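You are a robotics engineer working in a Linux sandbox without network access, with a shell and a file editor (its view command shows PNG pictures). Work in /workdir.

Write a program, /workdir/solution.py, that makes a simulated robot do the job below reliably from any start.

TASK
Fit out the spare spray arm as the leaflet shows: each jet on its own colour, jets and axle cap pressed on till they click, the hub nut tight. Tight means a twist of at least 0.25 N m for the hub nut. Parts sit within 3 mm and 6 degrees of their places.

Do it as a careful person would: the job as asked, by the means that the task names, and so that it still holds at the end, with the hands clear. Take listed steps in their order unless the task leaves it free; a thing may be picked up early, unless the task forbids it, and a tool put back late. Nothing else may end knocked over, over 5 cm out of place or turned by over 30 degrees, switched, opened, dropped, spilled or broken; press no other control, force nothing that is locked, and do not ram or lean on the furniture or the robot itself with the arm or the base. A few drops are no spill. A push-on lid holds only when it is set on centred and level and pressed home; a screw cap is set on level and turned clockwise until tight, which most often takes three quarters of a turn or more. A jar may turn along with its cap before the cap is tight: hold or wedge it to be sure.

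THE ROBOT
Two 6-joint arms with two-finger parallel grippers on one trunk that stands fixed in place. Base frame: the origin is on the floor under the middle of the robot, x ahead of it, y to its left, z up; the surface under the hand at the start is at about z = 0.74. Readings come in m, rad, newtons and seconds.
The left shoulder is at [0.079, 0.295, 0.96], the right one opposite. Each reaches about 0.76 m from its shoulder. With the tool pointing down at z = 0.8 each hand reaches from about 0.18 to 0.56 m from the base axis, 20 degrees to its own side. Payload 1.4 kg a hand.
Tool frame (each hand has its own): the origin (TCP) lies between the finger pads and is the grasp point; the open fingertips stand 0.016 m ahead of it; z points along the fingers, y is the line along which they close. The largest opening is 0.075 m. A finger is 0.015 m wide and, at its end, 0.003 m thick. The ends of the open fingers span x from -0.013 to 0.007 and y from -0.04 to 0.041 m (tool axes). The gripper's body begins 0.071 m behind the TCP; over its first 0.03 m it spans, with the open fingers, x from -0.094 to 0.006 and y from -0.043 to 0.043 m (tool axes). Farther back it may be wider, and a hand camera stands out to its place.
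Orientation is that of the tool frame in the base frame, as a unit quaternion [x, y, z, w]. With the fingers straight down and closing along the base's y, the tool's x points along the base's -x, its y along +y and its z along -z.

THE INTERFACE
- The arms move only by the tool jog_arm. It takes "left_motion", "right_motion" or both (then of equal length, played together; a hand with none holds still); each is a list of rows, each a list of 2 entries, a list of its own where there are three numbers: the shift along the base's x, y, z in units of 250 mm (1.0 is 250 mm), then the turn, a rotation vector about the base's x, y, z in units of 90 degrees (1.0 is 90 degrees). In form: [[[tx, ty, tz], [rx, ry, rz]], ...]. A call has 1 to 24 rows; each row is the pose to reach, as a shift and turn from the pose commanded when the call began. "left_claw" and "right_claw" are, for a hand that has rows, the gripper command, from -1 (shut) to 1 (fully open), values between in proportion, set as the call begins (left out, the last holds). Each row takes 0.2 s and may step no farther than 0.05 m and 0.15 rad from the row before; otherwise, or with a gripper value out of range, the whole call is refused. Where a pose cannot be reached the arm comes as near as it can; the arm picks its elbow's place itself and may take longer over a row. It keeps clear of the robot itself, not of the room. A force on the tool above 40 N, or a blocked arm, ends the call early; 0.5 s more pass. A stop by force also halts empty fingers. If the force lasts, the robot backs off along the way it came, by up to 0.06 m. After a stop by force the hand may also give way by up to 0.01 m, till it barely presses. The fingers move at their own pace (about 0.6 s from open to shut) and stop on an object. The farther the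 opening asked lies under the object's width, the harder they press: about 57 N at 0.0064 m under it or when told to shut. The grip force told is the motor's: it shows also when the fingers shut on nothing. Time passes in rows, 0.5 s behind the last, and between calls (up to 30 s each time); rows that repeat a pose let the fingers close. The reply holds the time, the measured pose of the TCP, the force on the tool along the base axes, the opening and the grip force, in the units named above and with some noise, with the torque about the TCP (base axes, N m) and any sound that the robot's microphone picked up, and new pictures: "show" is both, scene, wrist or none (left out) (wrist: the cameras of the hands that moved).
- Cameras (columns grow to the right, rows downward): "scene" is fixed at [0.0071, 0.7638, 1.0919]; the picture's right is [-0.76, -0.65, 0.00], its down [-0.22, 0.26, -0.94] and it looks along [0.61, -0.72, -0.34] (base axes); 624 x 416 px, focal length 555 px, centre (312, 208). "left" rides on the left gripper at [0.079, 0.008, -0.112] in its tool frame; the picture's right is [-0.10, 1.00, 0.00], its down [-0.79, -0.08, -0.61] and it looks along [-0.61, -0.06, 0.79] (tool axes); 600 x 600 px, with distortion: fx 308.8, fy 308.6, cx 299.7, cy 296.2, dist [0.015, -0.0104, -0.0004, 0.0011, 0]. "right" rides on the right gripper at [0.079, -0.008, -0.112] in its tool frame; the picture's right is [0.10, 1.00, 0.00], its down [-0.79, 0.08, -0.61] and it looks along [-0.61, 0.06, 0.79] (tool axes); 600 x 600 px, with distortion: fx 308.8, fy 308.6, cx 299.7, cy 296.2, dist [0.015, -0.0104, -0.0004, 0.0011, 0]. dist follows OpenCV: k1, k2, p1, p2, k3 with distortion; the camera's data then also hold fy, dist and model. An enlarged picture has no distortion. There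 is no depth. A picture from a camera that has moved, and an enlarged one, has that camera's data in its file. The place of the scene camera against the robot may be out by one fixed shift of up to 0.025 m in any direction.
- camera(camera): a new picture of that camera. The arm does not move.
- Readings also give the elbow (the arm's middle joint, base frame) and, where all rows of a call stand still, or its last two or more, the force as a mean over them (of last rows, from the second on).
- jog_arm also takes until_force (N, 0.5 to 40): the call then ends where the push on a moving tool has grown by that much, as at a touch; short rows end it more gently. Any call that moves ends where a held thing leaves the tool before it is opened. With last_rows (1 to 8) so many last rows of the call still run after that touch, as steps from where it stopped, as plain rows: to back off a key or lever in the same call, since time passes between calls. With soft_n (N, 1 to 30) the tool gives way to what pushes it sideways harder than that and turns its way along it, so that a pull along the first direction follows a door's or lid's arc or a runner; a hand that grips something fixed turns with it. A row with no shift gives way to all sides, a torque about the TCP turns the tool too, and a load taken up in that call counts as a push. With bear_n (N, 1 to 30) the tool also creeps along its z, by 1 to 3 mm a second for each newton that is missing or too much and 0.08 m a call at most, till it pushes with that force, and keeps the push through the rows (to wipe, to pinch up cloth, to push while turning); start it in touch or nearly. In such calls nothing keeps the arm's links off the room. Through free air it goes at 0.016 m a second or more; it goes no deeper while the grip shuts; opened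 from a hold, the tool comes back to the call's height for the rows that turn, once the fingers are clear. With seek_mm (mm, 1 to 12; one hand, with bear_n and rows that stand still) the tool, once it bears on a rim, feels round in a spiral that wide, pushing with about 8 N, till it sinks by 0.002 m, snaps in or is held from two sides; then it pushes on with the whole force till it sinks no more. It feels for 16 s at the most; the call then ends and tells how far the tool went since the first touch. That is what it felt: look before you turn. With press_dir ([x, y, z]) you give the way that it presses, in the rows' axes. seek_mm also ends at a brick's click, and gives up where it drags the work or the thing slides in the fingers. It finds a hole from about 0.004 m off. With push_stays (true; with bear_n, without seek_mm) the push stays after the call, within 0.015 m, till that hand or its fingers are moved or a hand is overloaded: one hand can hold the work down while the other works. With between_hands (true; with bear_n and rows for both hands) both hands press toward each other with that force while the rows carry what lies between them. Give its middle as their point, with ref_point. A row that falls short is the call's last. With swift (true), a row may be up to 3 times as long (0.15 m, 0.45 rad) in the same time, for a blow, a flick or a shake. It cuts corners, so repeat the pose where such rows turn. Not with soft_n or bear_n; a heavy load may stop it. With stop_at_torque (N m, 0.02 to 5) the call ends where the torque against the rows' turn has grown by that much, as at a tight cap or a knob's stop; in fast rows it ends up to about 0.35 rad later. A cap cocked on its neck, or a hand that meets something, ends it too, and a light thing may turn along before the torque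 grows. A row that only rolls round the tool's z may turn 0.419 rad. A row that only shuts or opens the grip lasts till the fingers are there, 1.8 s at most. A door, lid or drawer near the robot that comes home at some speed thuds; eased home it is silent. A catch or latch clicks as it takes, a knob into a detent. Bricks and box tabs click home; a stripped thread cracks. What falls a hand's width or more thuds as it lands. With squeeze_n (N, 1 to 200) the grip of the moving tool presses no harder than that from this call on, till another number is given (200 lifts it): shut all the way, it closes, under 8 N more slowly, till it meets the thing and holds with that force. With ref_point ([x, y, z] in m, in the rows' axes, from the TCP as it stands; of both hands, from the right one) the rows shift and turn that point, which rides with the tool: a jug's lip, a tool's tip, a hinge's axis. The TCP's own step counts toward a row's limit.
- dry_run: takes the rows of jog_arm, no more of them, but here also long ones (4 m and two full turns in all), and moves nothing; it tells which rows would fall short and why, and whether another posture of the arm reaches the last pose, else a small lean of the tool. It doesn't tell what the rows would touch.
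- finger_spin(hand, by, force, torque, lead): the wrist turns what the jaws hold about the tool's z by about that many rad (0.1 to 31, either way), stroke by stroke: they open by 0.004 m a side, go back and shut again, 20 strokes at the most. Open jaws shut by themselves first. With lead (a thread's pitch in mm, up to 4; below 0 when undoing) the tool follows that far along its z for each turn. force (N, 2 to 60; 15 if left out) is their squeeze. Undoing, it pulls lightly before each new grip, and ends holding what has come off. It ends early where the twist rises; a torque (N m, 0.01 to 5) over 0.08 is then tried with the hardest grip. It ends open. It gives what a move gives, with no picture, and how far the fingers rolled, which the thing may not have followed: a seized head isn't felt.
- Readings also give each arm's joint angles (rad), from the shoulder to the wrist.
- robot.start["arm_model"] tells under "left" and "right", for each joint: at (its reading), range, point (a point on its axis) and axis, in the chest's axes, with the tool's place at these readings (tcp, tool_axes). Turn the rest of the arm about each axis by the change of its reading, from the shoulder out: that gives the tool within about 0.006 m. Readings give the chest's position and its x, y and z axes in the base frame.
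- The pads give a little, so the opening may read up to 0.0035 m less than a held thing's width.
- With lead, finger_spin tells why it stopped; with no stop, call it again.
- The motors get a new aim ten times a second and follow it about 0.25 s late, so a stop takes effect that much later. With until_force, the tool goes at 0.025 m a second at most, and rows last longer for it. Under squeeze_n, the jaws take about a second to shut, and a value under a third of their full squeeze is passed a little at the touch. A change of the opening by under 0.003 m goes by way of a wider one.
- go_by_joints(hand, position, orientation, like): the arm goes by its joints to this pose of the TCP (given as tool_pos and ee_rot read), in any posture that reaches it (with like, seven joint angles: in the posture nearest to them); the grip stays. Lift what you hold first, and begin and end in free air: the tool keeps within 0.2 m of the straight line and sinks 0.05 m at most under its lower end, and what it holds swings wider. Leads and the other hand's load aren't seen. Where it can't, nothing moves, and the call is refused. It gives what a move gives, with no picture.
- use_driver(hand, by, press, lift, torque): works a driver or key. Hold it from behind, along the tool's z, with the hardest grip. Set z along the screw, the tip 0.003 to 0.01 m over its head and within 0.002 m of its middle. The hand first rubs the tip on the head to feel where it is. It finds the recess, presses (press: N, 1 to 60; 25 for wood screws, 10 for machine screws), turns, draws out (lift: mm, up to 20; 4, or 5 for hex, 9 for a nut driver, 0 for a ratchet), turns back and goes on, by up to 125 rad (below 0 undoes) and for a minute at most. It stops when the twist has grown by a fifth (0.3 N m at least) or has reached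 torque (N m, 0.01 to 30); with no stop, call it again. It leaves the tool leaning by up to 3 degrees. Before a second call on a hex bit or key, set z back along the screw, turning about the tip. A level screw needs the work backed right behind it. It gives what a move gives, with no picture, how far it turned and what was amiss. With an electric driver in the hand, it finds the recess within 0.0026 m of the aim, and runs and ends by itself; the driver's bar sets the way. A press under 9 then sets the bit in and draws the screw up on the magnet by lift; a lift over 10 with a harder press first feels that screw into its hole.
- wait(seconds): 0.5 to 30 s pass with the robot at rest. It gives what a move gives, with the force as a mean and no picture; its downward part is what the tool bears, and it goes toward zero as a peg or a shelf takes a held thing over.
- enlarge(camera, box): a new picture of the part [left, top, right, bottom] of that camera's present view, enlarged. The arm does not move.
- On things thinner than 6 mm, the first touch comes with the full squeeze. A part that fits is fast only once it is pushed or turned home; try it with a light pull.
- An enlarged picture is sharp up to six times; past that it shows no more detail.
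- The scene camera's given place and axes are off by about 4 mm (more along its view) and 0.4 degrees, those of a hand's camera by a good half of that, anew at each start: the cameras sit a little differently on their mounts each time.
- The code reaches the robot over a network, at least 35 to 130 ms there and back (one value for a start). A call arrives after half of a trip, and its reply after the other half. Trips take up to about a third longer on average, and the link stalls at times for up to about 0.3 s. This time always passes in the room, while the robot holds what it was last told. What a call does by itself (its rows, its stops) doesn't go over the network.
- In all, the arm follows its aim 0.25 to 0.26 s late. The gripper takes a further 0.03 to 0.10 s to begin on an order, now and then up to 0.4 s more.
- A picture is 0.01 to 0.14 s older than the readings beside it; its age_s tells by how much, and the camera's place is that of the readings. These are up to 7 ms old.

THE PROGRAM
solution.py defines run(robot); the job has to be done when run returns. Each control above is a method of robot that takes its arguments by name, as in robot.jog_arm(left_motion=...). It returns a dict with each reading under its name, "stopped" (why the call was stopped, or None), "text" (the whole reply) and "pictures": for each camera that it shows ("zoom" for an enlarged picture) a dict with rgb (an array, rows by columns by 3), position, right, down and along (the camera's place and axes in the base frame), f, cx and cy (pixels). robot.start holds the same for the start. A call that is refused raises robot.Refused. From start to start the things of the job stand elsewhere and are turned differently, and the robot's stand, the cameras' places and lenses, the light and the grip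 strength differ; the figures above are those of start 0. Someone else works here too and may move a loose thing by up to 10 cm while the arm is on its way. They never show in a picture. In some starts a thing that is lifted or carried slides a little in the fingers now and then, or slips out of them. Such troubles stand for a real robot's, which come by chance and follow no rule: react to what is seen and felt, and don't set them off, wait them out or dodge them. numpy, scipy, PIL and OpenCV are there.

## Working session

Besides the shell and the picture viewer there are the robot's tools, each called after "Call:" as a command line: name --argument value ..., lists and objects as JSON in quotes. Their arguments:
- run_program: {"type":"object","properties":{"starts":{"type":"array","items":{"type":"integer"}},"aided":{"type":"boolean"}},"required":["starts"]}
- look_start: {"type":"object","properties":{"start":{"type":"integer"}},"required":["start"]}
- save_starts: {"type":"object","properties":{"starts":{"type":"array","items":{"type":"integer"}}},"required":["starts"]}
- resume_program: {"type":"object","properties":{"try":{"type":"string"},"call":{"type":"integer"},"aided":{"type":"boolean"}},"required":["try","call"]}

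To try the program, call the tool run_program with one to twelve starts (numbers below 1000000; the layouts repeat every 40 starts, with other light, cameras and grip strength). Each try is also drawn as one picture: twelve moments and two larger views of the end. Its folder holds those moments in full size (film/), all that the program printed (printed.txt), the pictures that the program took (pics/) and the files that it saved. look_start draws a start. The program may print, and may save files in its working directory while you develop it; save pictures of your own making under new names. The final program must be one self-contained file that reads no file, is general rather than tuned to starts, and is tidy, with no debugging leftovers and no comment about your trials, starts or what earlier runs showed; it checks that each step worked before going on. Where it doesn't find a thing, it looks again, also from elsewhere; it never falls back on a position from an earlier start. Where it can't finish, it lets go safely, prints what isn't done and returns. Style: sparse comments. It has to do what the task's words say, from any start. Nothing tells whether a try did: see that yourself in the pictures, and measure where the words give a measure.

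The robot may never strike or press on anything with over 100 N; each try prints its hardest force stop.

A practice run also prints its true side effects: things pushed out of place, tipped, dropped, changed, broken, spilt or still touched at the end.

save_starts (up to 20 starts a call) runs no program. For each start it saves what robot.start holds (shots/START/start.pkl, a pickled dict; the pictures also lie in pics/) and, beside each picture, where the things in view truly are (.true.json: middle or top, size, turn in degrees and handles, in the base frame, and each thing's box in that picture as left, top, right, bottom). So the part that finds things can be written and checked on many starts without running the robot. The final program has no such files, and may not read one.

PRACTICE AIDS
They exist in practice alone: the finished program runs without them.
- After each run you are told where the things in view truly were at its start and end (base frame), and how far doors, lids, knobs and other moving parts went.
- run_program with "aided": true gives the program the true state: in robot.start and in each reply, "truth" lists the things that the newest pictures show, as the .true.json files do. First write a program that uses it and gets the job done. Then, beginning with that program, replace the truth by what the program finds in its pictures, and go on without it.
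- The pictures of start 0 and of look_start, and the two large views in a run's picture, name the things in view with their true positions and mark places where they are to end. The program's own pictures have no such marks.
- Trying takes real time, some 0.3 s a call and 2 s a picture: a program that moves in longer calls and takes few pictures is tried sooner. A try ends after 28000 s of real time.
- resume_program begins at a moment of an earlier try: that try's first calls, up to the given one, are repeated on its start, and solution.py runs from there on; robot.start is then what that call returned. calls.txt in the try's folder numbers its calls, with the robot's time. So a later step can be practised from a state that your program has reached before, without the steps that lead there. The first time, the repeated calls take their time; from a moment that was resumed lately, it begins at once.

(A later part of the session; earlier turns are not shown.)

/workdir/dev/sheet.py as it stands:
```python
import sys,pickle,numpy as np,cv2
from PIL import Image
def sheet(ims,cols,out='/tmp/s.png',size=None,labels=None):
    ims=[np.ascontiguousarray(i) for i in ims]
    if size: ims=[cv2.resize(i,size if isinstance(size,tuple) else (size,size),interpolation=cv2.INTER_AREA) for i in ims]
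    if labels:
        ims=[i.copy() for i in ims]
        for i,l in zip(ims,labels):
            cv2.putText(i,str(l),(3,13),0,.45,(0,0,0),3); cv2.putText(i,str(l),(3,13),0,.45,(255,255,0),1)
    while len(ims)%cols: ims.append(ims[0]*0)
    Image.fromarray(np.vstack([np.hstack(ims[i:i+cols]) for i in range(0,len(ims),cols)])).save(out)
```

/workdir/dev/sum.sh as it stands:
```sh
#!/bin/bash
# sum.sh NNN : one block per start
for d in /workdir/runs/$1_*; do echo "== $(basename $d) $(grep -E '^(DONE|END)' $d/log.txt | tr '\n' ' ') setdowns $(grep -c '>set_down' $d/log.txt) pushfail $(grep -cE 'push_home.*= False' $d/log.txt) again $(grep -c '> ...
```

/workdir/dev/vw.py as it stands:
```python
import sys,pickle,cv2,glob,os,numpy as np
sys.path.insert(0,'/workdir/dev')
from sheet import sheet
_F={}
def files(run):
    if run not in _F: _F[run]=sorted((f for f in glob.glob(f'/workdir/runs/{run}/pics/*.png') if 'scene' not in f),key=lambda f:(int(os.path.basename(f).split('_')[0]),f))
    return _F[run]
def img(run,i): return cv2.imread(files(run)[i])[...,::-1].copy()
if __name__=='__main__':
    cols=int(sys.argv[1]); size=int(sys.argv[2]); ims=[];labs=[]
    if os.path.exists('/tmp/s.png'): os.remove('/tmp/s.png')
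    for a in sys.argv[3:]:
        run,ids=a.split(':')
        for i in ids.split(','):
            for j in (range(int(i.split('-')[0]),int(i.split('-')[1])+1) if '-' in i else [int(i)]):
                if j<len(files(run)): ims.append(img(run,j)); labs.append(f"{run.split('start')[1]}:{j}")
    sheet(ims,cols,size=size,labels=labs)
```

Call:
run_program --starts '[7,25,9,22,1,33,19,11,13,6,18,36]' --aided true

```text
start 7: the program ran to its end; ended at 753 s after 597 calls; force stops 0; side effects: none; picture: runs/014_start7/film.png
truly, at the start (base frame, m): spare spray arm middle [0.444, 0.049, 0.766], turned -90.0 degrees; hub seal middle [0.384, 0.349, 0.755], turned -90.0 degrees; bearing bush middle [0.314, 0.423, 0.75], turned -90.0 degrees; thrust washer middle [0.488, -0.257, 0.754], turned -79.0 degrees; spray disc middle [0.356, -0.317, 0.751], turned 155.0 degrees; red spray jet middle [0.292, 0.326, 0.752], turned -66.0 degrees; blue spray jet middle [0.645, 0.502, 0.748], turned 41.0 degrees; yellow spray jet middle [0.448, -0.283, 0.752], turned 147.0 degrees; blue spray jet middle [0.343, 0.481, 0.748], turned 108.0 degrees; yellow spray jet middle [0.267, 0.263, 0.748], turned -179.0 degrees; blue spray jet middle [0.253, -0.215, 0.748], turned -164.0 degrees; red spray jet middle [0.316, 0.24, 0.748], turned -38.0 degrees; hub nut middle [0.427, 0.43, 0.752], turned -163.0 degrees; axle cap middle [0.503, -0.331, 0.752], turned -79.0 degrees; red tea towel middle [0.438, -0.478, 0.76], its own corners [[0.321, -0.483, 0.741], [0.413, -0.518, 0.741], [0.566, -0.427, 0.741], [0.474, -0.508, 0.774]], 17% lying open; grey narrow tray middle [0.419, 0.385, 0.747], turned -90.0 degrees
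truly, at the end (base frame, m): spare spray arm middle [0.449, 0.048, 0.766], turned -92.0 degrees; hub seal middle [0.449, 0.048, 0.763], turned -154.0 degrees; bearing bush middle [0.449, 0.048, 0.772], turned -162.0 degrees; spray disc middle [0.444, -0.103, 0.77], turned 116.0 degrees; red spray jet middle [0.443, -0.15, 0.766], turned -173.0 degrees; blue spray jet middle [0.458, 0.119, 0.766], turned 15.0 degrees; yellow spray jet middle [0.441, -0.012, 0.766], turned 161.0 degrees; blue spray jet middle [0.457, 0.203, 0.766], turned 10.0 degrees; yellow spray jet middle [0.449, 0.163, 0.766], turned -161.0 degrees; blue spray jet middle [0.451, -0.049, 0.766], turned 174.0 degrees; red spray jet middle [0.456, 0.243, 0.766], turned -35.0 degrees; hub nut middle [0.449, 0.048, 0.786], turned 80.0 degrees; axle cap middle [0.444, -0.102, 0.786], turned -57.0 degrees; green glass cloth middle [0.405, 0.602, 0.764], its own corners [[0.45, 0.645, 0.743], [0.416, 0.541, 0.741], [0.462, 0.557, 0.773], [0.378, 0.713, 0.741]], 20% lying open; red tea towel middle [0.438, -0.478, 0.76], its own corners [[0.321, -0.483, 0.741], [0.413, -0.518, 0.741], [0.566, -0.427, 0.741], [0.474, -0.508, 0.774]], 17% lying open; grey narrow tray middle [0.419, 0.385, 0.747], turned -90.0 degrees
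done 13

start 25: the program ran to its end; ended at 189 s after 135 calls; force stops 0; side effects: none; picture: runs/014_start25/film.png
truly, at the start (base frame, m): spare spray arm middle [0.515, -0.163, 0.766], turned -90.0 degrees; hub seal middle [0.454, 0.137, 0.755], turned -90.0 degrees; bearing bush middle [0.674, 0.072, 0.746], turned -174.0 degrees; thrust washer middle [0.529, -0.46, 0.754], turned -90.0 degrees; spray disc middle [0.42, -0.543, 0.751], turned -68.0 degrees; red spray jet middle [0.731, 0.227, 0.748], turned 167.0 degrees; blue spray jet middle [0.75, 0.117, 0.748], turned -3.0 degrees; yellow spray jet middle [0.621, -0.347, 0.748], turned 69.0 degrees; blue spray jet middle [0.581, 0.218, 0.752], turned -176.0 degrees; yellow spray jet middle [0.352, -0.044, 0.748], turned 83.0 degrees; blue spray jet middle [0.655, -0.401, 0.748], turned -176.0 degrees; red spray jet middle [0.328, 0.246, 0.748], turned 118.0 degrees; hub nut middle [0.332, 0.022, 0.748], turned -16.0 degrees; axle cap middle [0.337, -0.343, 0.748], turned -152.0 degrees; green glass cloth middle [0.476, 0.39, 0.764], its own corners [[0.521, 0.433, 0.743], [0.487, 0.328, 0.741], [0.533, 0.345, 0.773], [0.449, 0.5, 0.741]], 20% lying open; beige narrow tray middle [0.489, -0.498, 0.747], turned -90.0 degrees
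truly, at the end (base frame, m): spare spray arm middle [0.515, -0.163, 0.766], turned -90.0 degrees; hub seal middle [0.454, 0.136, 0.755], turned -90.0 degrees; bearing bush middle [0.674, 0.072, 0.746], turned -174.0 degrees; thrust washer middle [0.529, -0.46, 0.754], turned -90.0 degrees; spray disc middle [0.42, -0.543, 0.751], turned -68.0 degrees; red spray jet middle [0.731, 0.227, 0.748], turned 167.0 degrees; blue spray jet middle [0.75, 0.117, 0.748], turned -3.0 degrees; yellow spray jet middle [0.621, -0.347, 0.748], turned 69.0 degrees; blue spray jet middle [0.518, -0.008, 0.766], turned 159.0 degrees; yellow spray jet middle [0.511, -0.048, 0.766], turned 61.0 degrees; blue spray jet middle [0.655, -0.401, 0.748], turned -176.0 degrees; red spray jet middle [0.515, 0.032, 0.766], turned 108.0 degrees; hub nut middle [0.332, 0.022, 0.748], turned -16.0 degrees; axle cap middle [0.337, -0.343, 0.748], turned -152.0 degrees; beige narrow tray middle [0.489, -0.498, 0.747], turned -90.0 degrees; red tea towel middle [0.509, -0.69, 0.76], its own corners [[0.392, -0.695, 0.741], [0.483, -0.73, 0.741], [0.637, -0.639, 0.741], [0.544, -0.72, 0.774]], 17% lying open
Not done: blue jet, yellow jet, blue jet, red jet, seal, bush, nut, washer, disc, cap (the blue jet is out of reach).
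done 3

start 9: the program ran to its end; ended at 32 s after 15 calls; force stops 0; side effects: none; picture: runs/014_start9/film.png
truly, at the start (base frame, m): spare spray arm middle [0.515, -0.161, 0.766], turned -88.0 degrees; hub seal middle [0.454, 0.137, 0.755], turned -90.0 degrees; bearing bush middle [0.307, -0.039, 0.746], turned 59.0 degrees; thrust washer middle [0.529, -0.46, 0.754], turned -90.0 degrees; spray disc middle [0.377, -0.497, 0.751], turned -124.0 degrees; red spray jet middle [0.672, -0.007, 0.748], turned -54.0 degrees; blue spray jet middle [0.512, 0.222, 0.752], turned 50.0 degrees; yellow spray jet middle [0.319, -0.404, 0.748], turned 82.0 degrees; blue spray jet middle [0.553, 0.241, 0.752], turned 27.0 degrees; yellow spray jet middle [0.339, 0.066, 0.748], turned 119.0 degrees; blue spray jet middle [0.717, -0.548, 0.748], turned 70.0 degrees; red spray jet middle [0.33, 0.17, 0.748], turned -60.0 degrees; hub nut middle [0.376, 0.011, 0.748], turned -139.0 degrees; axle cap middle [0.493, -0.436, 0.752], turned -129.0 degrees; grey narrow tray middle [0.489, 0.173, 0.747], turned -90.0 degrees; green glass cloth middle [0.476, 0.39, 0.764], its own corners [[0.521, 0.433, 0.743], [0.487, 0.328, 0.741], [0.533, 0.345, 0.773], [0.449, 0.5, 0.741]], 20% lying open
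truly, at the end (base frame, m): spare spray arm middle [0.515, -0.161, 0.766], turned -88.0 degrees; hub seal middle [0.454, 0.137, 0.755], turned -90.0 degrees; bearing bush middle [0.307, -0.039, 0.746], turned 59.0 degrees; thrust washer middle [0.529, -0.46, 0.754], turned -90.0 degrees; spray disc middle [0.377, -0.497, 0.751], turned -124.0 degrees; red spray jet middle [0.672, -0.007, 0.748], turned -54.0 degrees; yellow spray jet middle [0.319, -0.404, 0.748], turned 82.0 degrees; yellow spray jet middle [0.339, 0.066, 0.748], turned 119.0 degrees; blue spray jet middle [0.717, -0.548, 0.748], turned 70.0 degrees; red spray jet middle [0.33, 0.17, 0.748], turned -60.0 degrees; hub nut middle [0.376, 0.011, 0.748], turned -139.0 degrees; axle cap middle [0.493, -0.436, 0.752], turned -129.0 degrees; beige narrow tray middle [0.489, -0.498, 0.747], turned -90.0 degrees; green glass cloth middle [0.476, 0.39, 0.764], its own corners [[0.521, 0.433, 0.743], [0.487, 0.328, 0.741], [0.533, 0.345, 0.773], [0.449, 0.5, 0.741]], 20% lying open; red tea towel middle [0.509, -0.69, 0.76], its own corners [[0.392, -0.695, 0.741], [0.483, -0.73, 0.741], [0.637, -0.639, 0.741], [0.544, -0.72, 0.774]], 17% lying open
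Not done: red jet, blue jet, yellow jet, blue jet, yellow jet, blue jet, red jet, seal, bush, nut, washer, disc, cap (the spray arm is not to be seen).
done 0

start 22: the program ran to its end; ended at 3027 s after 1701 calls; force stops 0; side effects: none; picture: runs/014_start22/film.png
truly, at the start (base frame, m): spare spray arm middle [0.515, -0.163, 0.766], turned -90.0 degrees; hub seal middle [0.495, 0.178, 0.755], turned -104.0 degrees; bearing bush middle [0.358, 0.056, 0.746], turned -171.0 degrees; thrust washer middle [0.532, -0.46, 0.754], turned -86.0 degrees; spray disc middle [0.477, -0.509, 0.751], turned -178.0 degrees; red spray jet middle [0.592, 0.069, 0.748], turned -165.0 degrees; blue spray jet middle [0.451, 0.247, 0.752], turned -25.0 degrees; yellow spray jet middle [0.716, -0.548, 0.748], turned 100.0 degrees; blue spray jet middle [0.305, 0.163, 0.748], turned 20.0 degrees; yellow spray jet middle [0.337, 0.272, 0.748], turned 4.0 degrees; blue spray jet middle [0.611, -0.473, 0.752], turned -33.0 degrees; red spray jet middle [0.636, 0.136, 0.752], turned -17.0 degrees; hub nut middle [0.335, -0.037, 0.748], turned -106.0 degrees; axle cap middle [0.655, -0.625, 0.748], turned -120.0 degrees; green glass cloth middle [0.476, 0.39, 0.764], its own corners [[0.521, 0.433, 0.743], [0.487, 0.328, 0.741], [0.533, 0.345, 0.773], [0.449, 0.5, 0.741]], 20% lying open; beige narrow tray middle [0.495, -0.5, 0.747], turned -86.0 degrees
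truly, at the end (base frame, m): spare spray arm middle [0.522, -0.171, 0.766], turned -91.0 degrees; hub seal middle [0.523, -0.171, 0.763], turned -133.0 degrees; bearing bush middle [0.417, -0.178, 0.746], turned -118.0 degrees; thrust washer middle [0.532, -0.46, 0.754], turned -86.0 degrees; spray disc middle [0.477, -0.509, 0.751], turned -178.0 degrees; red spray jet middle [0.525, 0.024, 0.766], turned -163.0 degrees; blue spray jet middle [0.529, -0.099, 0.766], turned -67.0 degrees; yellow spray jet middle [0.515, -0.23, 0.766], turned 121.0 degrees; blue spray jet middle [0.528, -0.016, 0.766], turned 64.0 degrees; yellow spray jet middle [0.52, -0.056, 0.766], turned -8.0 degrees; blue spray jet middle [0.526, -0.268, 0.766], turned -20.0 degrees; red spray jet middle [0.519, -0.369, 0.766], turned -70.0 degrees; hub nut middle [0.336, -0.037, 0.748], turned -106.0 degrees; axle cap middle [0.655, -0.625, 0.748], turned -120.0 degrees; grey narrow tray middle [0.559, 0.225, 0.747], turned -107.0 degrees; green glass cloth middle [0.477, 0.392, 0.764], its own corners [[0.521, 0.435, 0.741], [0.49, 0.332, 0.741], [0.536, 0.352, 0.776], [0.449, 0.5, 0.741]], 20% lying open
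done 8

start 1: the program ran to its end; ended at 870 s after 708 calls; force stops 0; side effects: none; picture: runs/014_start1/film.png
truly, at the start (base frame, m): spare spray arm middle [0.515, -0.092, 0.766], turned -90.0 degrees; hub seal middle [0.454, 0.207, 0.755], turned -90.0 degrees; bearing bush middle [0.608, 0.223, 0.75], turned 49.0 degrees; thrust washer middle [0.529, -0.389, 0.754], turned -90.0 degrees; spray disc middle [0.351, -0.296, 0.747], turned -130.0 degrees; red spray jet middle [0.353, 0.116, 0.748], turned -152.0 degrees; blue spray jet middle [0.696, 0.285, 0.748], turned -24.0 degrees; yellow spray jet middle [0.432, -0.325, 0.748], turned -22.0 degrees; blue spray jet middle [0.438, 0.145, 0.748], turned 52.0 degrees; yellow spray jet middle [0.541, 0.244, 0.752], turned 41.0 degrees; blue spray jet middle [0.709, -0.523, 0.748], turned -175.0 degrees; red spray jet middle [0.333, 0.068, 0.748], turned -53.0 degrees; hub nut middle [0.383, 0.28, 0.752], turned 8.0 degrees; axle cap middle [0.325, -0.423, 0.748], turned -6.0 degrees; grey narrow tray middle [0.489, 0.243, 0.747], turned -90.0 degrees; green glass cloth middle [0.476, 0.46, 0.764], its own corners [[0.521, 0.504, 0.743], [0.487, 0.399, 0.741], [0.533, 0.416, 0.773], [0.449, 0.571, 0.741]], 20% lying open
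truly, at the end (base frame, m): spare spray arm middle [0.541, -0.092, 0.766], turned -94.0 degrees; hub seal middle [0.54, -0.092, 0.763], turned -158.0 degrees; bearing bush middle [0.54, -0.092, 0.772], turned -39.0 degrees; spray disc middle [0.53, -0.241, 0.77], turned 178.0 degrees; red spray jet middle [0.526, -0.289, 0.766], turned 170.0 degrees; blue spray jet middle [0.552, -0.021, 0.766], turned -51.0 degrees; yellow spray jet middle [0.53, -0.151, 0.766], turned -93.0 degrees; blue spray jet middle [0.555, 0.062, 0.766], turned 112.0 degrees; yellow spray jet middle [0.545, 0.023, 0.766], turned 22.0 degrees; blue spray jet middle [0.539, -0.189, 0.766], turned -127.0 degrees; red spray jet middle [0.555, 0.103, 0.766], turned -27.0 degrees; hub nut middle [0.541, -0.092, 0.786], turned -56.0 degrees; axle cap middle [0.53, -0.242, 0.786], turned 6.0 degrees; beige narrow tray middle [0.489, -0.427, 0.747], turned -90.0 degrees; red tea towel middle [0.509, -0.619, 0.76], its own corners [[0.392, -0.624, 0.741], [0.483, -0.659, 0.741], [0.637, -0.568, 0.741], [0.544, -0.649, 0.774]], 17% lying open; grey narrow tray middle [0.487, 0.225, 0.747], turned -96.0 degrees
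done 13

start 33: the program ran to its end; ended at 492 s after 434 calls; force stops 0; side effects: arm tray0 tipped; glass cloth was pushed out of place; arm tray0 is still touched; picture: runs/014_start33/film.png
truly, at the start (base frame, m): spare spray arm middle [0.373, -0.092, 0.766], turned -90.0 degrees; hub seal middle [0.313, 0.207, 0.755], turned -90.0 degrees; bearing bush middle [0.497, 0.121, 0.746], turned 18.0 degrees; thrust washer middle [0.388, -0.389, 0.754], turned -90.0 degrees; spray disc middle [0.531, -0.37, 0.747], turned -151.0 degrees; red spray jet middle [0.232, 0.046, 0.748], turned 112.0 degrees; blue spray jet middle [0.437, 0.332, 0.748], turned -4.0 degrees; yellow spray jet middle [0.209, -0.477, 0.752], turned -159.0 degrees; blue spray jet middle [0.193, 0.358, 0.748], turned 142.0 degrees; yellow spray jet middle [0.272, 0.257, 0.752], turned -125.0 degrees; blue spray jet middle [0.541, -0.461, 0.748], turned -111.0 degrees; red spray jet middle [0.562, 0.184, 0.748], turned 115.0 degrees; hub nut middle [0.264, 0.11, 0.748], turned -132.0 degrees; axle cap middle [0.474, -0.322, 0.748], turned -8.0 degrees; grey narrow tray middle [0.348, 0.243, 0.747], turned -90.0 degrees; beige narrow tray middle [0.348, -0.427, 0.747], turned -90.0 degrees
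truly, at the end (base frame, m): spare spray arm middle [0.215, 0.278, 0.766], turned -103.0 degrees; thrust washer middle [0.26, -0.108, 0.746], turned 26.0 degrees; spray disc middle [0.531, -0.37, 0.747], turned -151.0 degrees; blue spray jet middle [0.259, -0.056, 0.752], turned -89.0 degrees; red spray jet middle [0.562, 0.184, 0.748], turned 115.0 degrees; axle cap middle [0.474, -0.322, 0.748], turned -8.0 degrees; green glass cloth middle [0.289, 0.514, 0.763], its own corners [[0.376, 0.497, 0.747], [0.255, 0.489, 0.741], [0.28, 0.457, 0.767], [0.315, 0.58, 0.741]], 22% lying open; red tea towel middle [0.367, -0.619, 0.76], its own corners [[0.25, -0.624, 0.741], [0.342, -0.659, 0.741], [0.496, -0.568, 0.741], [0.403, -0.649, 0.774]], 17% lying open
Not done: blue jet, yellow jet, blue jet, red jet, seal, bush, nut, washer, disc, cap (the fingers came down on something beside the blue jet).
done 3

start 19: the program ran to its end; ended at 394 s after 1701 calls; force stops 0; side effects: none; picture: runs/014_start19/film.png
truly, at the start (base frame, m): spare spray arm middle [0.409, -0.057, 0.766], turned -90.0 degrees; hub seal middle [0.348, 0.243, 0.755], turned -90.0 degrees; bearing bush middle [0.252, 0.102, 0.746], turned -18.0 degrees; thrust washer middle [0.437, -0.332, 0.754], turned -84.0 degrees; spray disc middle [0.595, -0.34, 0.747], turned 179.0 degrees; red spray jet middle [0.216, 0.055, 0.748], turned 125.0 degrees; blue spray jet middle [0.604, 0.326, 0.748], turned 179.0 degrees; yellow spray jet middle [0.615, -0.418, 0.748], turned -36.0 degrees; blue spray jet middle [0.208, 0.272, 0.748], turned -153.0 degrees; yellow spray jet middle [0.56, 0.17, 0.748], turned 97.0 degrees; blue spray jet middle [0.215, -0.303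, 0.748], turned 25.0 degrees; red spray jet middle [0.557, 0.374, 0.748], turned 113.0 degrees; hub nut middle [0.516, 0.42, 0.748], turned 141.0 degrees; axle cap middle [0.236, -0.189, 0.748], turned -78.0 degrees; grey narrow tray middle [0.383, 0.279, 0.747], turned -90.0 degrees; beige narrow tray middle [0.402, -0.374, 0.747], turned -84.0 degrees
truly, at the end (base frame, m): spare spray arm middle [0.409, -0.056, 0.766], turned -90.0 degrees; hub seal middle [0.348, 0.243, 0.755], turned -90.0 degrees; bearing bush middle [0.252, 0.102, 0.746], turned -18.0 degrees; thrust washer middle [0.437, -0.332, 0.754], turned -84.0 degrees; spray disc middle [0.595, -0.34, 0.747], turned 179.0 degrees; red spray jet middle [0.409, 0.139, 0.766], turned 156.0 degrees; yellow spray jet middle [0.403, -0.116, 0.766], turned -7.0 degrees; blue spray jet middle [0.208, 0.272, 0.748], turned -153.0 degrees; blue spray jet middle [0.415, 0.016, 0.766], turned -3.0 degrees; red spray jet middle [0.557, 0.374, 0.748], turned 113.0 degrees; hub nut middle [0.516, 0.42, 0.748], turned 141.0 degrees; axle cap middle [0.236, -0.189, 0.748], turned -78.0 degrees; grey narrow tray middle [0.383, 0.279, 0.747], turned -90.0 degrees; red tea towel middle [0.402, -0.584, 0.76], its own corners [[0.285, -0.589, 0.741], [0.377, -0.624, 0.741], [0.531, -0.533, 0.741], [0.438, -0.614, 0.774]], 17% lying open; green glass cloth middle [0.37, 0.496, 0.764], its own corners [[0.415, 0.539, 0.743], [0.381, 0.435, 0.741], [0.427, 0.451, 0.773], [0.343, 0.606, 0.741]], 20% lying open; beige narrow tray middle [0.402, -0.374, 0.747], turned -84.0 degrees
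done 5

start 11: the program ran to its end; ended at 582 s after 1701 calls; force stops 0; side effects: none; picture: runs/014_start11/film.png
truly, at the start (base frame, m): spare spray arm middle [0.409, -0.127, 0.766], turned -90.0 degrees; hub seal middle [0.348, 0.172, 0.755], turned -90.0 degrees; bearing bush middle [0.303, 0.26, 0.75], turned -154.0 degrees; thrust washer middle [0.423, -0.424, 0.754], turned -90.0 degrees; spray disc middle [0.37, -0.503, 0.751], turned -8.0 degrees; red spray jet middle [0.452, 0.144, 0.752], turned -141.0 degrees; blue spray jet middle [0.217, 0.316, 0.748], turned 158.0 degrees; yellow spray jet middle [0.238, -0.316, 0.748], turned 171.0 degrees; blue spray jet middle [0.5, 0.338, 0.748], turned 175.0 degrees; yellow spray jet middle [0.429, 0.212, 0.752], turned -103.0 degrees; blue spray jet middle [0.547, -0.355, 0.748], turned 80.0 degrees; red spray jet middle [0.568, 0.202, 0.748], turned -49.0 degrees; hub nut middle [0.211, 0.155, 0.748], turned 116.0 degrees; axle cap middle [0.557, -0.578, 0.748], turned -84.0 degrees; grey narrow tray middle [0.383, 0.208, 0.747], turned -90.0 degrees; beige narrow tray middle [0.383, -0.462, 0.747], turned -90.0 degrees
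truly, at the end (base frame, m): spare spray arm middle [0.409, -0.128, 0.766], turned -90.0 degrees; hub seal middle [0.348, 0.172, 0.755], turned -90.0 degrees; bearing bush middle [0.303, 0.26, 0.75], turned -154.0 degrees; thrust washer middle [0.423, -0.424, 0.754], turned -90.0 degrees; spray disc middle [0.37, -0.503, 0.751], turned -8.0 degrees; red spray jet middle [0.408, 0.067, 0.766], turned 117.0 degrees; blue spray jet middle [0.414, -0.056, 0.766], turned -153.0 degrees; yellow spray jet middle [0.403, -0.188, 0.766], turned -134.0 degrees; blue spray jet middle [0.411, 0.027, 0.766], turned 152.0 degrees; yellow spray jet middle [0.404, -0.013, 0.766], turned -112.0 degrees; blue spray jet middle [0.414, -0.225, 0.766], turned 70.0 degrees; red spray jet middle [0.409, -0.326, 0.766], turned -106.0 degrees; hub nut middle [0.211, 0.155, 0.748], turned 116.0 degrees; axle cap middle [0.557, -0.578, 0.748], turned -84.0 degrees; beige narrow tray middle [0.383, -0.462, 0.747], turned -90.0 degrees; green glass cloth middle [0.37, 0.425, 0.764], its own corners [[0.415, 0.468, 0.743], [0.381, 0.364, 0.741], [0.427, 0.381, 0.773], [0.343, 0.536, 0.741]], 20% lying open
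done 7

start 13: the program ran to its end; ended at 825 s after 670 calls; force stops 0; side effects: none; picture: runs/014_start13/film.png
truly, at the start (base frame, m): spare spray arm middle [0.479, 0.014, 0.766], turned -90.0 degrees; hub seal middle [0.419, 0.313, 0.755], turned -90.0 degrees; bearing bush middle [0.418, 0.465, 0.746], turned -146.0 degrees; thrust washer middle [0.494, -0.283, 0.754], turned -90.0 degrees; spray disc middle [0.401, -0.211, 0.747], turned -43.0 degrees; red spray jet middle [0.58, 0.237, 0.748], turned 141.0 degrees; blue spray jet middle [0.626, 0.338, 0.748], turned -155.0 degrees; yellow spray jet middle [0.361, -0.172, 0.748], turned 9.0 degrees; blue spray jet middle [0.287, 0.495, 0.748], turned -68.0 degrees; yellow spray jet middle [0.639, 0.407, 0.748], turned -173.0 degrees; blue spray jet middle [0.655, -0.253, 0.748], turned 60.0 degrees; red spray jet middle [0.605, 0.17, 0.748], turned -80.0 degrees; hub nut middle [0.296, 0.151, 0.748], turned 158.0 degrees; axle cap middle [0.291, -0.214, 0.748], turned 69.0 degrees; grey narrow tray middle [0.454, 0.349, 0.747], turned -90.0 degrees; beige narrow tray middle [0.454, -0.321, 0.747], turned -90.0 degrees
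truly, at the end (base frame, m): spare spray arm middle [0.47, 0.041, 0.766], turned -92.0 degrees; hub seal middle [0.47, 0.04, 0.763], turned -149.0 degrees; bearing bush middle [0.47, 0.041, 0.772], turned 123.0 degrees; spray disc middle [0.464, -0.109, 0.77], turned -162.0 degrees; red spray jet middle [0.463, -0.157, 0.766], turned -26.0 degrees; yellow spray jet middle [0.462, -0.019, 0.766], turned 25.0 degrees; blue spray jet middle [0.478, 0.112, 0.766], turned -127.0 degrees; yellow spray jet middle [0.469, 0.156, 0.766], turned 164.0 degrees; blue spray jet middle [0.472, -0.057, 0.766], turned 75.0 degrees; hub nut middle [0.47, 0.041, 0.786], turned 154.0 degrees; axle cap middle [0.465, -0.109, 0.786], turned 24.0 degrees; green glass cloth middle [0.441, 0.567, 0.764], its own corners [[0.485, 0.61, 0.742], [0.451, 0.505, 0.741], [0.498, 0.522, 0.773], [0.414, 0.677, 0.741]], 20% lying open; red tea towel middle [0.473, -0.513, 0.76], its own corners [[0.356, -0.518, 0.741], [0.448, -0.553, 0.741], [0.602, -0.462, 0.741], [0.509, -0.543, 0.774]], 17% lying open; grey narrow tray middle [0.453, 0.351, 0.747], turned -90.0 degrees; beige narrow tray middle [0.454, -0.32, 0.747], turned -90.0 degrees
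done 13

start 6: the program ran to its end; ended at 729 s after 620 calls; force stops 0; side effects: none; picture: runs/014_start6/film.png
truly, at the start (base frame, m): spare spray arm middle [0.55, 0.014, 0.766], turned -90.0 degrees; hub seal middle [0.49, 0.313, 0.755], turned -90.0 degrees; bearing bush middle [0.433, 0.362, 0.75], turned -17.0 degrees; thrust washer middle [0.572, -0.304, 0.754], turned -88.0 degrees; spray disc middle [0.488, -0.341, 0.751], turned 151.0 degrees; red spray jet middle [0.631, 0.329, 0.752], turned -147.0 degrees; blue spray jet middle [0.391, 0.247, 0.748], turned -13.0 degrees; yellow spray jet middle [0.401, -0.189, 0.748], turned -54.0 degrees; blue spray jet middle [0.354, 0.279, 0.748], turned 160.0 degrees; yellow spray jet middle [0.736, 0.309, 0.748], turned 162.0 degrees; blue spray jet middle [0.43, -0.165, 0.748], turned 17.0 degrees; red spray jet middle [0.43, 0.185, 0.748], turned -130.0 degrees; hub nut middle [0.376, 0.16, 0.748], turned -123.0 degrees; axle cap middle [0.655, -0.303, 0.752], turned -51.0 degrees; grey narrow tray middle [0.525, 0.349, 0.747], turned -90.0 degrees; beige narrow tray middle [0.533, -0.344, 0.747], turned -88.0 degrees
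truly, at the end (base frame, m): spare spray arm middle [0.569, 0.012, 0.766], turned -96.0 degrees; hub seal middle [0.57, 0.011, 0.763], turned -119.0 degrees; bearing bush middle [0.569, 0.012, 0.772], turned -56.0 degrees; spray disc middle [0.553, -0.137, 0.77], turned 175.0 degrees; red spray jet middle [0.548, -0.185, 0.766], turned 161.0 degrees; blue spray jet middle [0.589, 0.166, 0.766], turned 35.0 degrees; yellow spray jet middle [0.557, -0.047, 0.766], turned -50.0 degrees; blue spray jet middle [0.583, 0.083, 0.766], turned 104.0 degrees; yellow spray jet middle [0.578, 0.127, 0.766], turned 145.0 degrees; blue spray jet middle [0.564, -0.085, 0.766], turned 14.0 degrees; red spray jet middle [0.59, 0.206, 0.766], turned -139.0 degrees; hub nut middle [0.569, 0.012, 0.786], turned -148.0 degrees; axle cap middle [0.553, -0.137, 0.786], turned -42.0 degrees; green glass cloth middle [0.511, 0.567, 0.764], its own corners [[0.556, 0.61, 0.743], [0.522, 0.505, 0.741], [0.569, 0.522, 0.773], [0.484, 0.677, 0.741]], 20% lying open; red tea towel middle [0.544, -0.513, 0.76], its own corners [[0.427, -0.518, 0.741], [0.519, -0.553, 0.741], [0.672, -0.462, 0.741], [0.58, -0.543, 0.774]], 17% lying open; grey narrow tray middle [0.525, 0.349, 0.747], turned -90.0 degrees
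done 13

start 18: the program ran to its end; ended at 875 s after 681 calls; force stops 0; side effects: none; picture: runs/014_start18/film.png
truly, at the start (base frame, m): spare spray arm middle [0.515, -0.163, 0.766], turned -90.0 degrees; hub seal middle [0.454, 0.137, 0.755], turned -90.0 degrees; bearing bush middle [0.651, 0.066, 0.746], turned -65.0 degrees; thrust washer middle [0.53, -0.453, 0.754], turned -89.0 degrees; spray disc middle [0.386, -0.349, 0.747], turned -83.0 degrees; red spray jet middle [0.435, 0.043, 0.748], turned 120.0 degrees; blue spray jet middle [0.351, 0.198, 0.752], turned -60.0 degrees; yellow spray jet middle [0.454, -0.505, 0.752], turned -30.0 degrees; blue spray jet middle [0.324, 0.122, 0.748], turned -49.0 degrees; yellow spray jet middle [0.341, 0.277, 0.748], turned -59.0 degrees; blue spray jet middle [0.628, -0.466, 0.752], turned 53.0 degrees; red spray jet middle [0.528, 0.262, 0.748], turned 41.0 degrees; hub nut middle [0.348, 0.027, 0.748], turned -130.0 degrees; axle cap middle [0.301, -0.387, 0.748], turned 1.0 degrees; grey narrow tray middle [0.489, 0.173, 0.747], turned -90.0 degrees; green glass cloth middle [0.476, 0.39, 0.764], its own corners [[0.521, 0.433, 0.743], [0.487, 0.328, 0.741], [0.533, 0.345, 0.773], [0.449, 0.5, 0.741]], 20% lying open
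truly, at the end (base frame, m): spare spray arm middle [0.512, -0.16, 0.766], turned -95.0 degrees; hub seal middle [0.512, -0.16, 0.763], turned -116.0 degrees; bearing bush middle [0.512, -0.16, 0.772], turned -81.0 degrees; spray disc middle [0.498, -0.309, 0.77], turned -126.0 degrees; red spray jet middle [0.53, 0.034, 0.766], turned 135.0 degrees; blue spray jet middle [0.525, -0.089, 0.766], turned -96.0 degrees; yellow spray jet middle [0.501, -0.219, 0.766], turned -7.0 degrees; blue spray jet middle [0.529, -0.006, 0.766], turned -30.0 degrees; yellow spray jet middle [0.519, -0.045, 0.766], turned -77.0 degrees; blue spray jet middle [0.508, -0.257, 0.766], turned 51.0 degrees; red spray jet middle [0.494, -0.357, 0.766], turned -115.0 degrees; hub nut middle [0.512, -0.16, 0.786], turned -169.0 degrees; axle cap middle [0.499, -0.309, 0.786], turned 10.0 degrees; beige narrow tray middle [0.491, -0.492, 0.747], turned -89.0 degrees; green glass cloth middle [0.476, 0.39, 0.764], its own corners [[0.521, 0.433, 0.743], [0.487, 0.328, 0.741], [0.533, 0.345, 0.773], [0.449, 0.5, 0.741]], 20% lying open; red tea towel middle [0.509, -0.69, 0.76], its own corners [[0.392, -0.695, 0.741], [0.483, -0.73, 0.741], [0.637, -0.639, 0.741], [0.544, -0.72, 0.774]], 17% lying open
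done 13

start 36: the program ran to its end; ended at 485 s after 1050 calls; force stops 0; side effects: none; picture: runs/014_start36/film.png
truly, at the start (base frame, m): spare spray arm middle [0.373, -0.092, 0.766], turned -90.0 degrees; hub seal middle [0.313, 0.207, 0.755], turned -90.0 degrees; bearing bush middle [0.479, 0.401, 0.746], turned 84.0 degrees; thrust washer middle [0.394, -0.41, 0.754], turned -88.0 degrees; spray disc middle [0.239, -0.284, 0.747], turned -160.0 degrees; red spray jet middle [0.207, 0.367, 0.748], turned -118.0 degrees; blue spray jet middle [0.56, 0.159, 0.748], turned 134.0 degrees; yellow spray jet middle [0.489, -0.285, 0.748], turned -44.0 degrees; blue spray jet middle [0.177, -0.006, 0.748], turned 119.0 degrees; yellow spray jet middle [0.523, 0.255, 0.748], turned -43.0 degrees; blue spray jet middle [0.494, -0.503, 0.752], turned 58.0 degrees; red spray jet middle [0.259, 0.127, 0.748], turned 132.0 degrees; hub nut middle [0.197, 0.084, 0.748], turned -42.0 degrees; axle cap middle [0.579, -0.496, 0.748], turned 8.0 degrees; grey narrow tray middle [0.348, 0.243, 0.747], turned -90.0 degrees; spray arm leaflet middle [0.652, -0.088, 0.873], turned -92.0 degrees
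truly, at the end (base frame, m): spare spray arm middle [0.373, -0.092, 0.766], turned -90.0 degrees; hub seal middle [0.313, 0.207, 0.755], turned -90.0 degrees; bearing bush middle [0.479, 0.401, 0.746], turned 84.0 degrees; thrust washer middle [0.394, -0.41, 0.754], turned -88.0 degrees; spray disc middle [0.239, -0.284, 0.747], turned -160.0 degrees; red spray jet middle [0.207, 0.367, 0.748], turned -118.0 degrees; yellow spray jet middle [0.489, -0.285, 0.748], turned -44.0 degrees; yellow spray jet middle [0.523, 0.255, 0.748], turned -43.0 degrees; blue spray jet middle [0.494, -0.503, 0.752], turned 58.0 degrees; red spray jet middle [0.374, 0.103, 0.766], turned 170.0 degrees; hub nut middle [0.197, 0.084, 0.748], turned -42.0 degrees; axle cap middle [0.579, -0.496, 0.748], turned 8.0 degrees; green glass cloth middle [0.334, 0.46, 0.764], its own corners [[0.379, 0.504, 0.743], [0.345, 0.399, 0.741], [0.392, 0.416, 0.773], [0.308, 0.571, 0.741]], 20% lying open; beige narrow tray middle [0.356, -0.449, 0.747], turned -88.0 degrees; red tea towel middle [0.367, -0.619, 0.76], its own corners [[0.25, -0.624, 0.741], [0.342, -0.659, 0.741], [0.496, -0.568, 0.741], [0.403, -0.649, 0.774]], 17% lying open; grey narrow tray middle [0.348, 0.243, 0.747], turned -90.0 degrees
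Not done: blue jet, yellow jet, blue jet, yellow jet, blue jet, red jet, seal, bush, nut, washer, disc, cap (the left hand was stopped: out of reach).
done 1
```

```bash
cd /workdir; dev/sum.sh 014 5 130
```

```text
== 014_start1 DONE 13 END cpu 48 clock 870  setdowns 1 pushfail 4 again 0 noarm 3
tighten seat[nut 0] : the nut is not to be seen on the hub t701
== 014_start11 DONE 7 END cpu 82 clock 570  setdowns 1 pushfail 0 again 0 noarm 3
plan_pick seal w0.37 seat[seal 0] : the seal is out of reach t357
plan_pick seal w0.37 seat[seal 0] : the seal is out of reach t400
plan_pick seal w0.37 seat[seal 0] : the seal is out of reach t443
plan_pick seal w0.37 seat[seal 0] : the seal is out of reach t485
plan_pick seal w0.37 seat[seal 0] : the seal is out of reach t528
== 014_start13 DONE 13 END cpu 60 clock 825  setdowns 2 pushfail 1 again 0 noarm 5
== 014_start18 DONE 13 END cpu 55 clock 875  setdowns 3 pushfail 1 again 0 noarm 8
== 014_start19 DONE 5 END cpu 78 clock 381  setdowns 0 pushfail 0 again 0 noarm 6
plan_pick blue jet w0.62 seat[blue jet -97] : the left hand was stopped: out of reach t313
plan_pick blue jet w0.62 seat[blue jet -97] : the left hand was stopped: out of reach t327
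plan_pick blue jet w0.62 seat[blue jet -97] : the left hand was stopped: out of reach t341
plan_pick blue jet w0.62 seat[blue jet -97] : the left hand was stopped: out of reach t354
plan_pick blue jet w0.62 seat[blue jet -97] : the left hand was stopped: out of reach t368
== 014_start22 DONE 8 END cpu 301 clock 3026  setdowns 4 pushfail 1 again 0 noarm 198
pick R blue jet w1.00 -0.130 0.436 : the fingers came down on something beside the blue jet t272
pick R seal w1.00 0.841 0.611 : the seal is not in the fingers t383
CRASH Traceback (most recent call last):
RuntimeError: too long
== 014_start25 DONE 3 END cpu 25 clock 189  setdowns 0 pushfail 0 again 0 noarm 4
plan_pick blue jet w1.00 seat[blue jet 72] [L -0.259 0.960] : the blue jet is out of reach t179
plan_pick blue jet w1.00 seat[blue jet 72] : the blue jet is out of reach t179
plan_pick blue jet w1.00 seat[blue jet 72] : the blue jet is out of reach t179
plan_pick blue jet w1.00 seat[blue jet 72] : the blue jet is out of reach t179
plan_pick blue jet w1.00 seat[blue jet 72] : the blue jet is out of reach t179
== 014_start33 DONE 3 END cpu 80 clock 492  setdowns 3 pushfail 0 again 0 noarm 5
pick R yellow jet w1.00 0.153 -0.349 : the fingers came down on something beside the yellow jet t210
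pick L blue jet w1.00 -0.539 0.087 : the fingers came down on something beside the blue jet t374
pick L blue jet w1.00 -0.565 0.087 : the fingers came down on something beside the blue jet t382
pick L blue jet w1.00 -0.586 0.087 : the fingers came down on something beside the blue jet t390
pick L blue jet w1.00 -0.582 0.087 : the fingers came down on something beside the blue jet t399
== 014_start36 DONE 1 END cpu 55 clock 485  setdowns 0 pushfail 0 again 0 noarm 3
fill seat[blue jet 155] : the left hand was stopped: out of reach t477
== 014_start6 DONE 13 END cpu 47 clock 729  setdowns 2 pushfail 0 again 0 noarm 3
== 014_start7 DONE 13 END cpu 46 clock 752  setdowns 0 pushfail 0 again 0 noarm 3
== 014_start9 DONE 0 END cpu 1 clock 32  setdowns 0 pushfail 0 again 0 noarm 0
survey  : the spray arm is not to be seen t29
```

```bash
cd /workdir && python3 dev/vw.py 6 300 014_start9:2-7; grep -vP "^\t" runs/014_start33/log.txt | awk '/>fill seat.yellow jet 115/{f=1} f' | cut -c1-210 | head -50
```

```text
>fill seat[yellow jet 115] t184 c173
 plan_pick yellow jet(268.1,257.5,743.9) w0.84 seat[yellow jet 115] = [L 0.148 0.087 None] 
 resting_part v42 yellow jet (268.1,257.5,751.9) [0.744] = None 
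 >free_hands  t190 c181
 plan_pick yellow jet(202.6,-476.8,744.5) w0.50 seat[yellow jet 115] = [R -1.590 0.175 None] 
 resting_part v44 yellow jet (203.1,-479.2,752.5) [0.744] = fit(203.2,-479.0,744.9)(0.00,0.00,1.00) s0.91 n126 q0.93 
 plan_pick yellow jet(203.2,-479.0,744.9) w1.00 seat[yellow jet 115] [R -1.590 0.175] = [R 0.151 -0.349 None] 
 resting_part v45 yellow jet (203.2,-479.0,752.9) [0.744] = fit(203.1,-478.1,745.8)(-0.00,0.00,1.00) s0.95 n145 q0.96 
 plan_pick yellow jet(203.1,-478.1,745.8) w1.00 seat[yellow jet 115] [R 0.151 -0.349] = [R 0.153 -0.349 None] 
 >pick R yellow jet(203.1,-478.1,745.8) w1.00 0.153 -0.349 t206 c191
SETBACK in pick R yellow jet(203.1,-478.1,745.8) w1.00 0.153 -0.349 : the fingers came down on something beside the yellow jet t210
 >free_hands  t210 c195
 plan_pick yellow jet(203.1,-478.1,745.8) w1.00 seat[yellow jet 115] = [R 0.153 -0.349 None] 
 resting_part v47 yellow jet (195.9,-478.1,753.8) [0.744] = fit(196.2,-478.2,745.6)(-0.00,0.00,1.00) s0.95 n148 q0.96 
 plan_pick yellow jet(196.2,-478.2,745.6) w1.00 seat[yellow jet 115] [R 0.153 -0.349] = [R -1.616 0.175 None] 
 resting_part v48 yellow jet (196.2,-478.2,753.6) [0.744] = fit(197.0,-479.3,744.7)(0.00,0.00,1.00) s0.96 n131 q0.97 
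 plan_pick yellow jet(197.0,-479.3,744.7) w1.00 seat[yellow jet 115] [R -1.616 0.175] = [R -1.616 0.175 None] 
 >pick R yellow jet(197.0,-479.3,744.7) w1.00 -1.616 0.175 t219 c204
! r 235.2 n24 (366.3,-13.1,801.5) (12.0,10.9) lag(6.5,-1.5,3.1) (-0.4,-1.4,-1.7) F(0.9,-1.1,0.7) M(-0.11,-0.11,-0.25) gap(17.2)   ['heard: thud']
  held_part v49 yellow jet (368.7,-12.9,781.3) (-24.5,8.1,999.7) = fit(367.0,-12.8,783.7)(-0.04,0.07,1.00) s0.78 n66 q0.80 
 measure_load R = None yellow jet(2.6,0.5,17.6)(-0.16,0.06,-0.98) w1.00
 sight_arm v50 = None 
 sight_arm v51 = None 
 sight_arm v52 = [(209.2,279.1,741.3) R(0.2,-0.0,-13.2)] 
 >free_hands  t241 c216
  >set_down R R t241 c216
 plan_pick yellow jet(285.7,15.2,740.0) w1.00 seat[yellow jet 115] = [L -0.552 0.087 None] 
 resting_part v54 yellow jet (285.7,15.2,748.0) [0.740] = fit(296.4,18.2,756.5)(0.64,0.58,-0.50) s0.78 n109 q0.77 
 plan_pick yellow jet(296.4,18.2,756.5)(0.64,0.58,-0.50) w1.00 seat[yellow jet 115] [L -0.552 0.087] = [L 3.872 0.838 -0.698] 
 resting_part v55 yellow jet (301.6,22.8,752.5) [0.740] = fit(297.6,10.0,750.1)(-0.60,0.79,0.12) s0.69 n83 q0.63 
 plan_pick yellow jet(297.6,10.0,750.1)(-0.60,0.79,0.12) w1.00 seat[yellow jet 115] [L 3.872 0.838] = [L 5.367 0.611 -0.698] 
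 resting_part v56 yellow jet (292.8,16.3,751.0) [0.740] = fit(298.4,16.1,756.5)(0.64,0.60,-0.48) s0.70 n106 q0.71 
 plan_pick yellow jet(298.4,16.1,756.5)(0.64,0.60,-0.48) w1.00 seat[yellow jet 115] [L 5.367 0.611] = [L 3.900 0.785 -0.698] 
 plan_pick yellow jet(298.4,16.1,756.5)(0.64,0.60,-0.48) w1.00 seat[yellow jet 115] = [L 3.900 0.785 -0.698] 
 resting_part v58 yellow jet (294.4,17.3,752.7) [0.740] = fit(294.7,16.9,757.7)(0.64,0.57,-0.51) s0.98 n126 q0.90 
 plan_pick yellow jet(294.7,16.9,757.7)(0.64,0.57,-0.51) w1.00 seat[yellow jet 115] [L 3.900 0.785] = [L 3.865 0.838 -0.698] 
 >pick L yellow jet(294.7,16.9,757.7)(0.64,0.57,-0.51) w1.00 3.865 0.838 t282 c239
 >set_down L L -0.698 t289 c244
 plan_pick yellow jet(293.2,21.4,740.0) w1.00 seat[yellow jet 115] = [L -0.525 0.087 None] 
 resting_part v60 yellow jet (296.9,23.2,748.0) [0.740] = fit(297.4,25.1,744.7)(-0.00,0.00,1.00) s0.97 n137 q0.98 
 plan_pick yellow jet(297.4,25.1,744.7) w1.00 seat[yellow jet 115] [L -0.525 0.087] = [L -0.509 0.087 None] 
 >pick L yellow jet(297.4,25.1,744.7) w1.00 -0.509 0.087 t306 c256
  held_part v61 yellow jet (229.4,392.1,779.5) (0.6,-3.1,1000.0) = fit(229.1,392.6,779.9)(0.01,-0.00,1.00) s0.96 n75 q0.97 
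 measure_load L = None yellow jet(1.3,0.3,19.4)(-0.09,0.00,-1.00) w1.00
 sight_arm v62 = [(212.3,278.7,740.1) R(0.1,-0.1,-13.3)] 
  held_part v63 yellow jet (232.4,391.7,778.5) (5.4,-3.4,1000.0) = fit(232.5,392.0,778.6)(0.01,0.00,1.00) s0.96 n75 q0.97 
 measure_load L = None yellow jet(1.3,0.3,19.3)(-0.09,0.00,-1.00) w1.00
 sight_arm v64 = [(212.0,278.0,739.9) R(0.0,-0.1,-13.6)] 
! l 325.3 n1 (234.9,390.7,776.8) (-32.5,4.6) lag(-0.3,1.1,1.0) (0.3,0.3,-0.2) F(-1.7,-1.3,8.6) M(-0.03,-0.15,-0.02) gap(14.4)   ['heard: snap']
 push_home L seat[yellow jet 115] (235.0,390.7,740.0) = True TRUE(0.0,0.1,18.0) tilt0 yaw118 arm(215.0,278.0)-13
```

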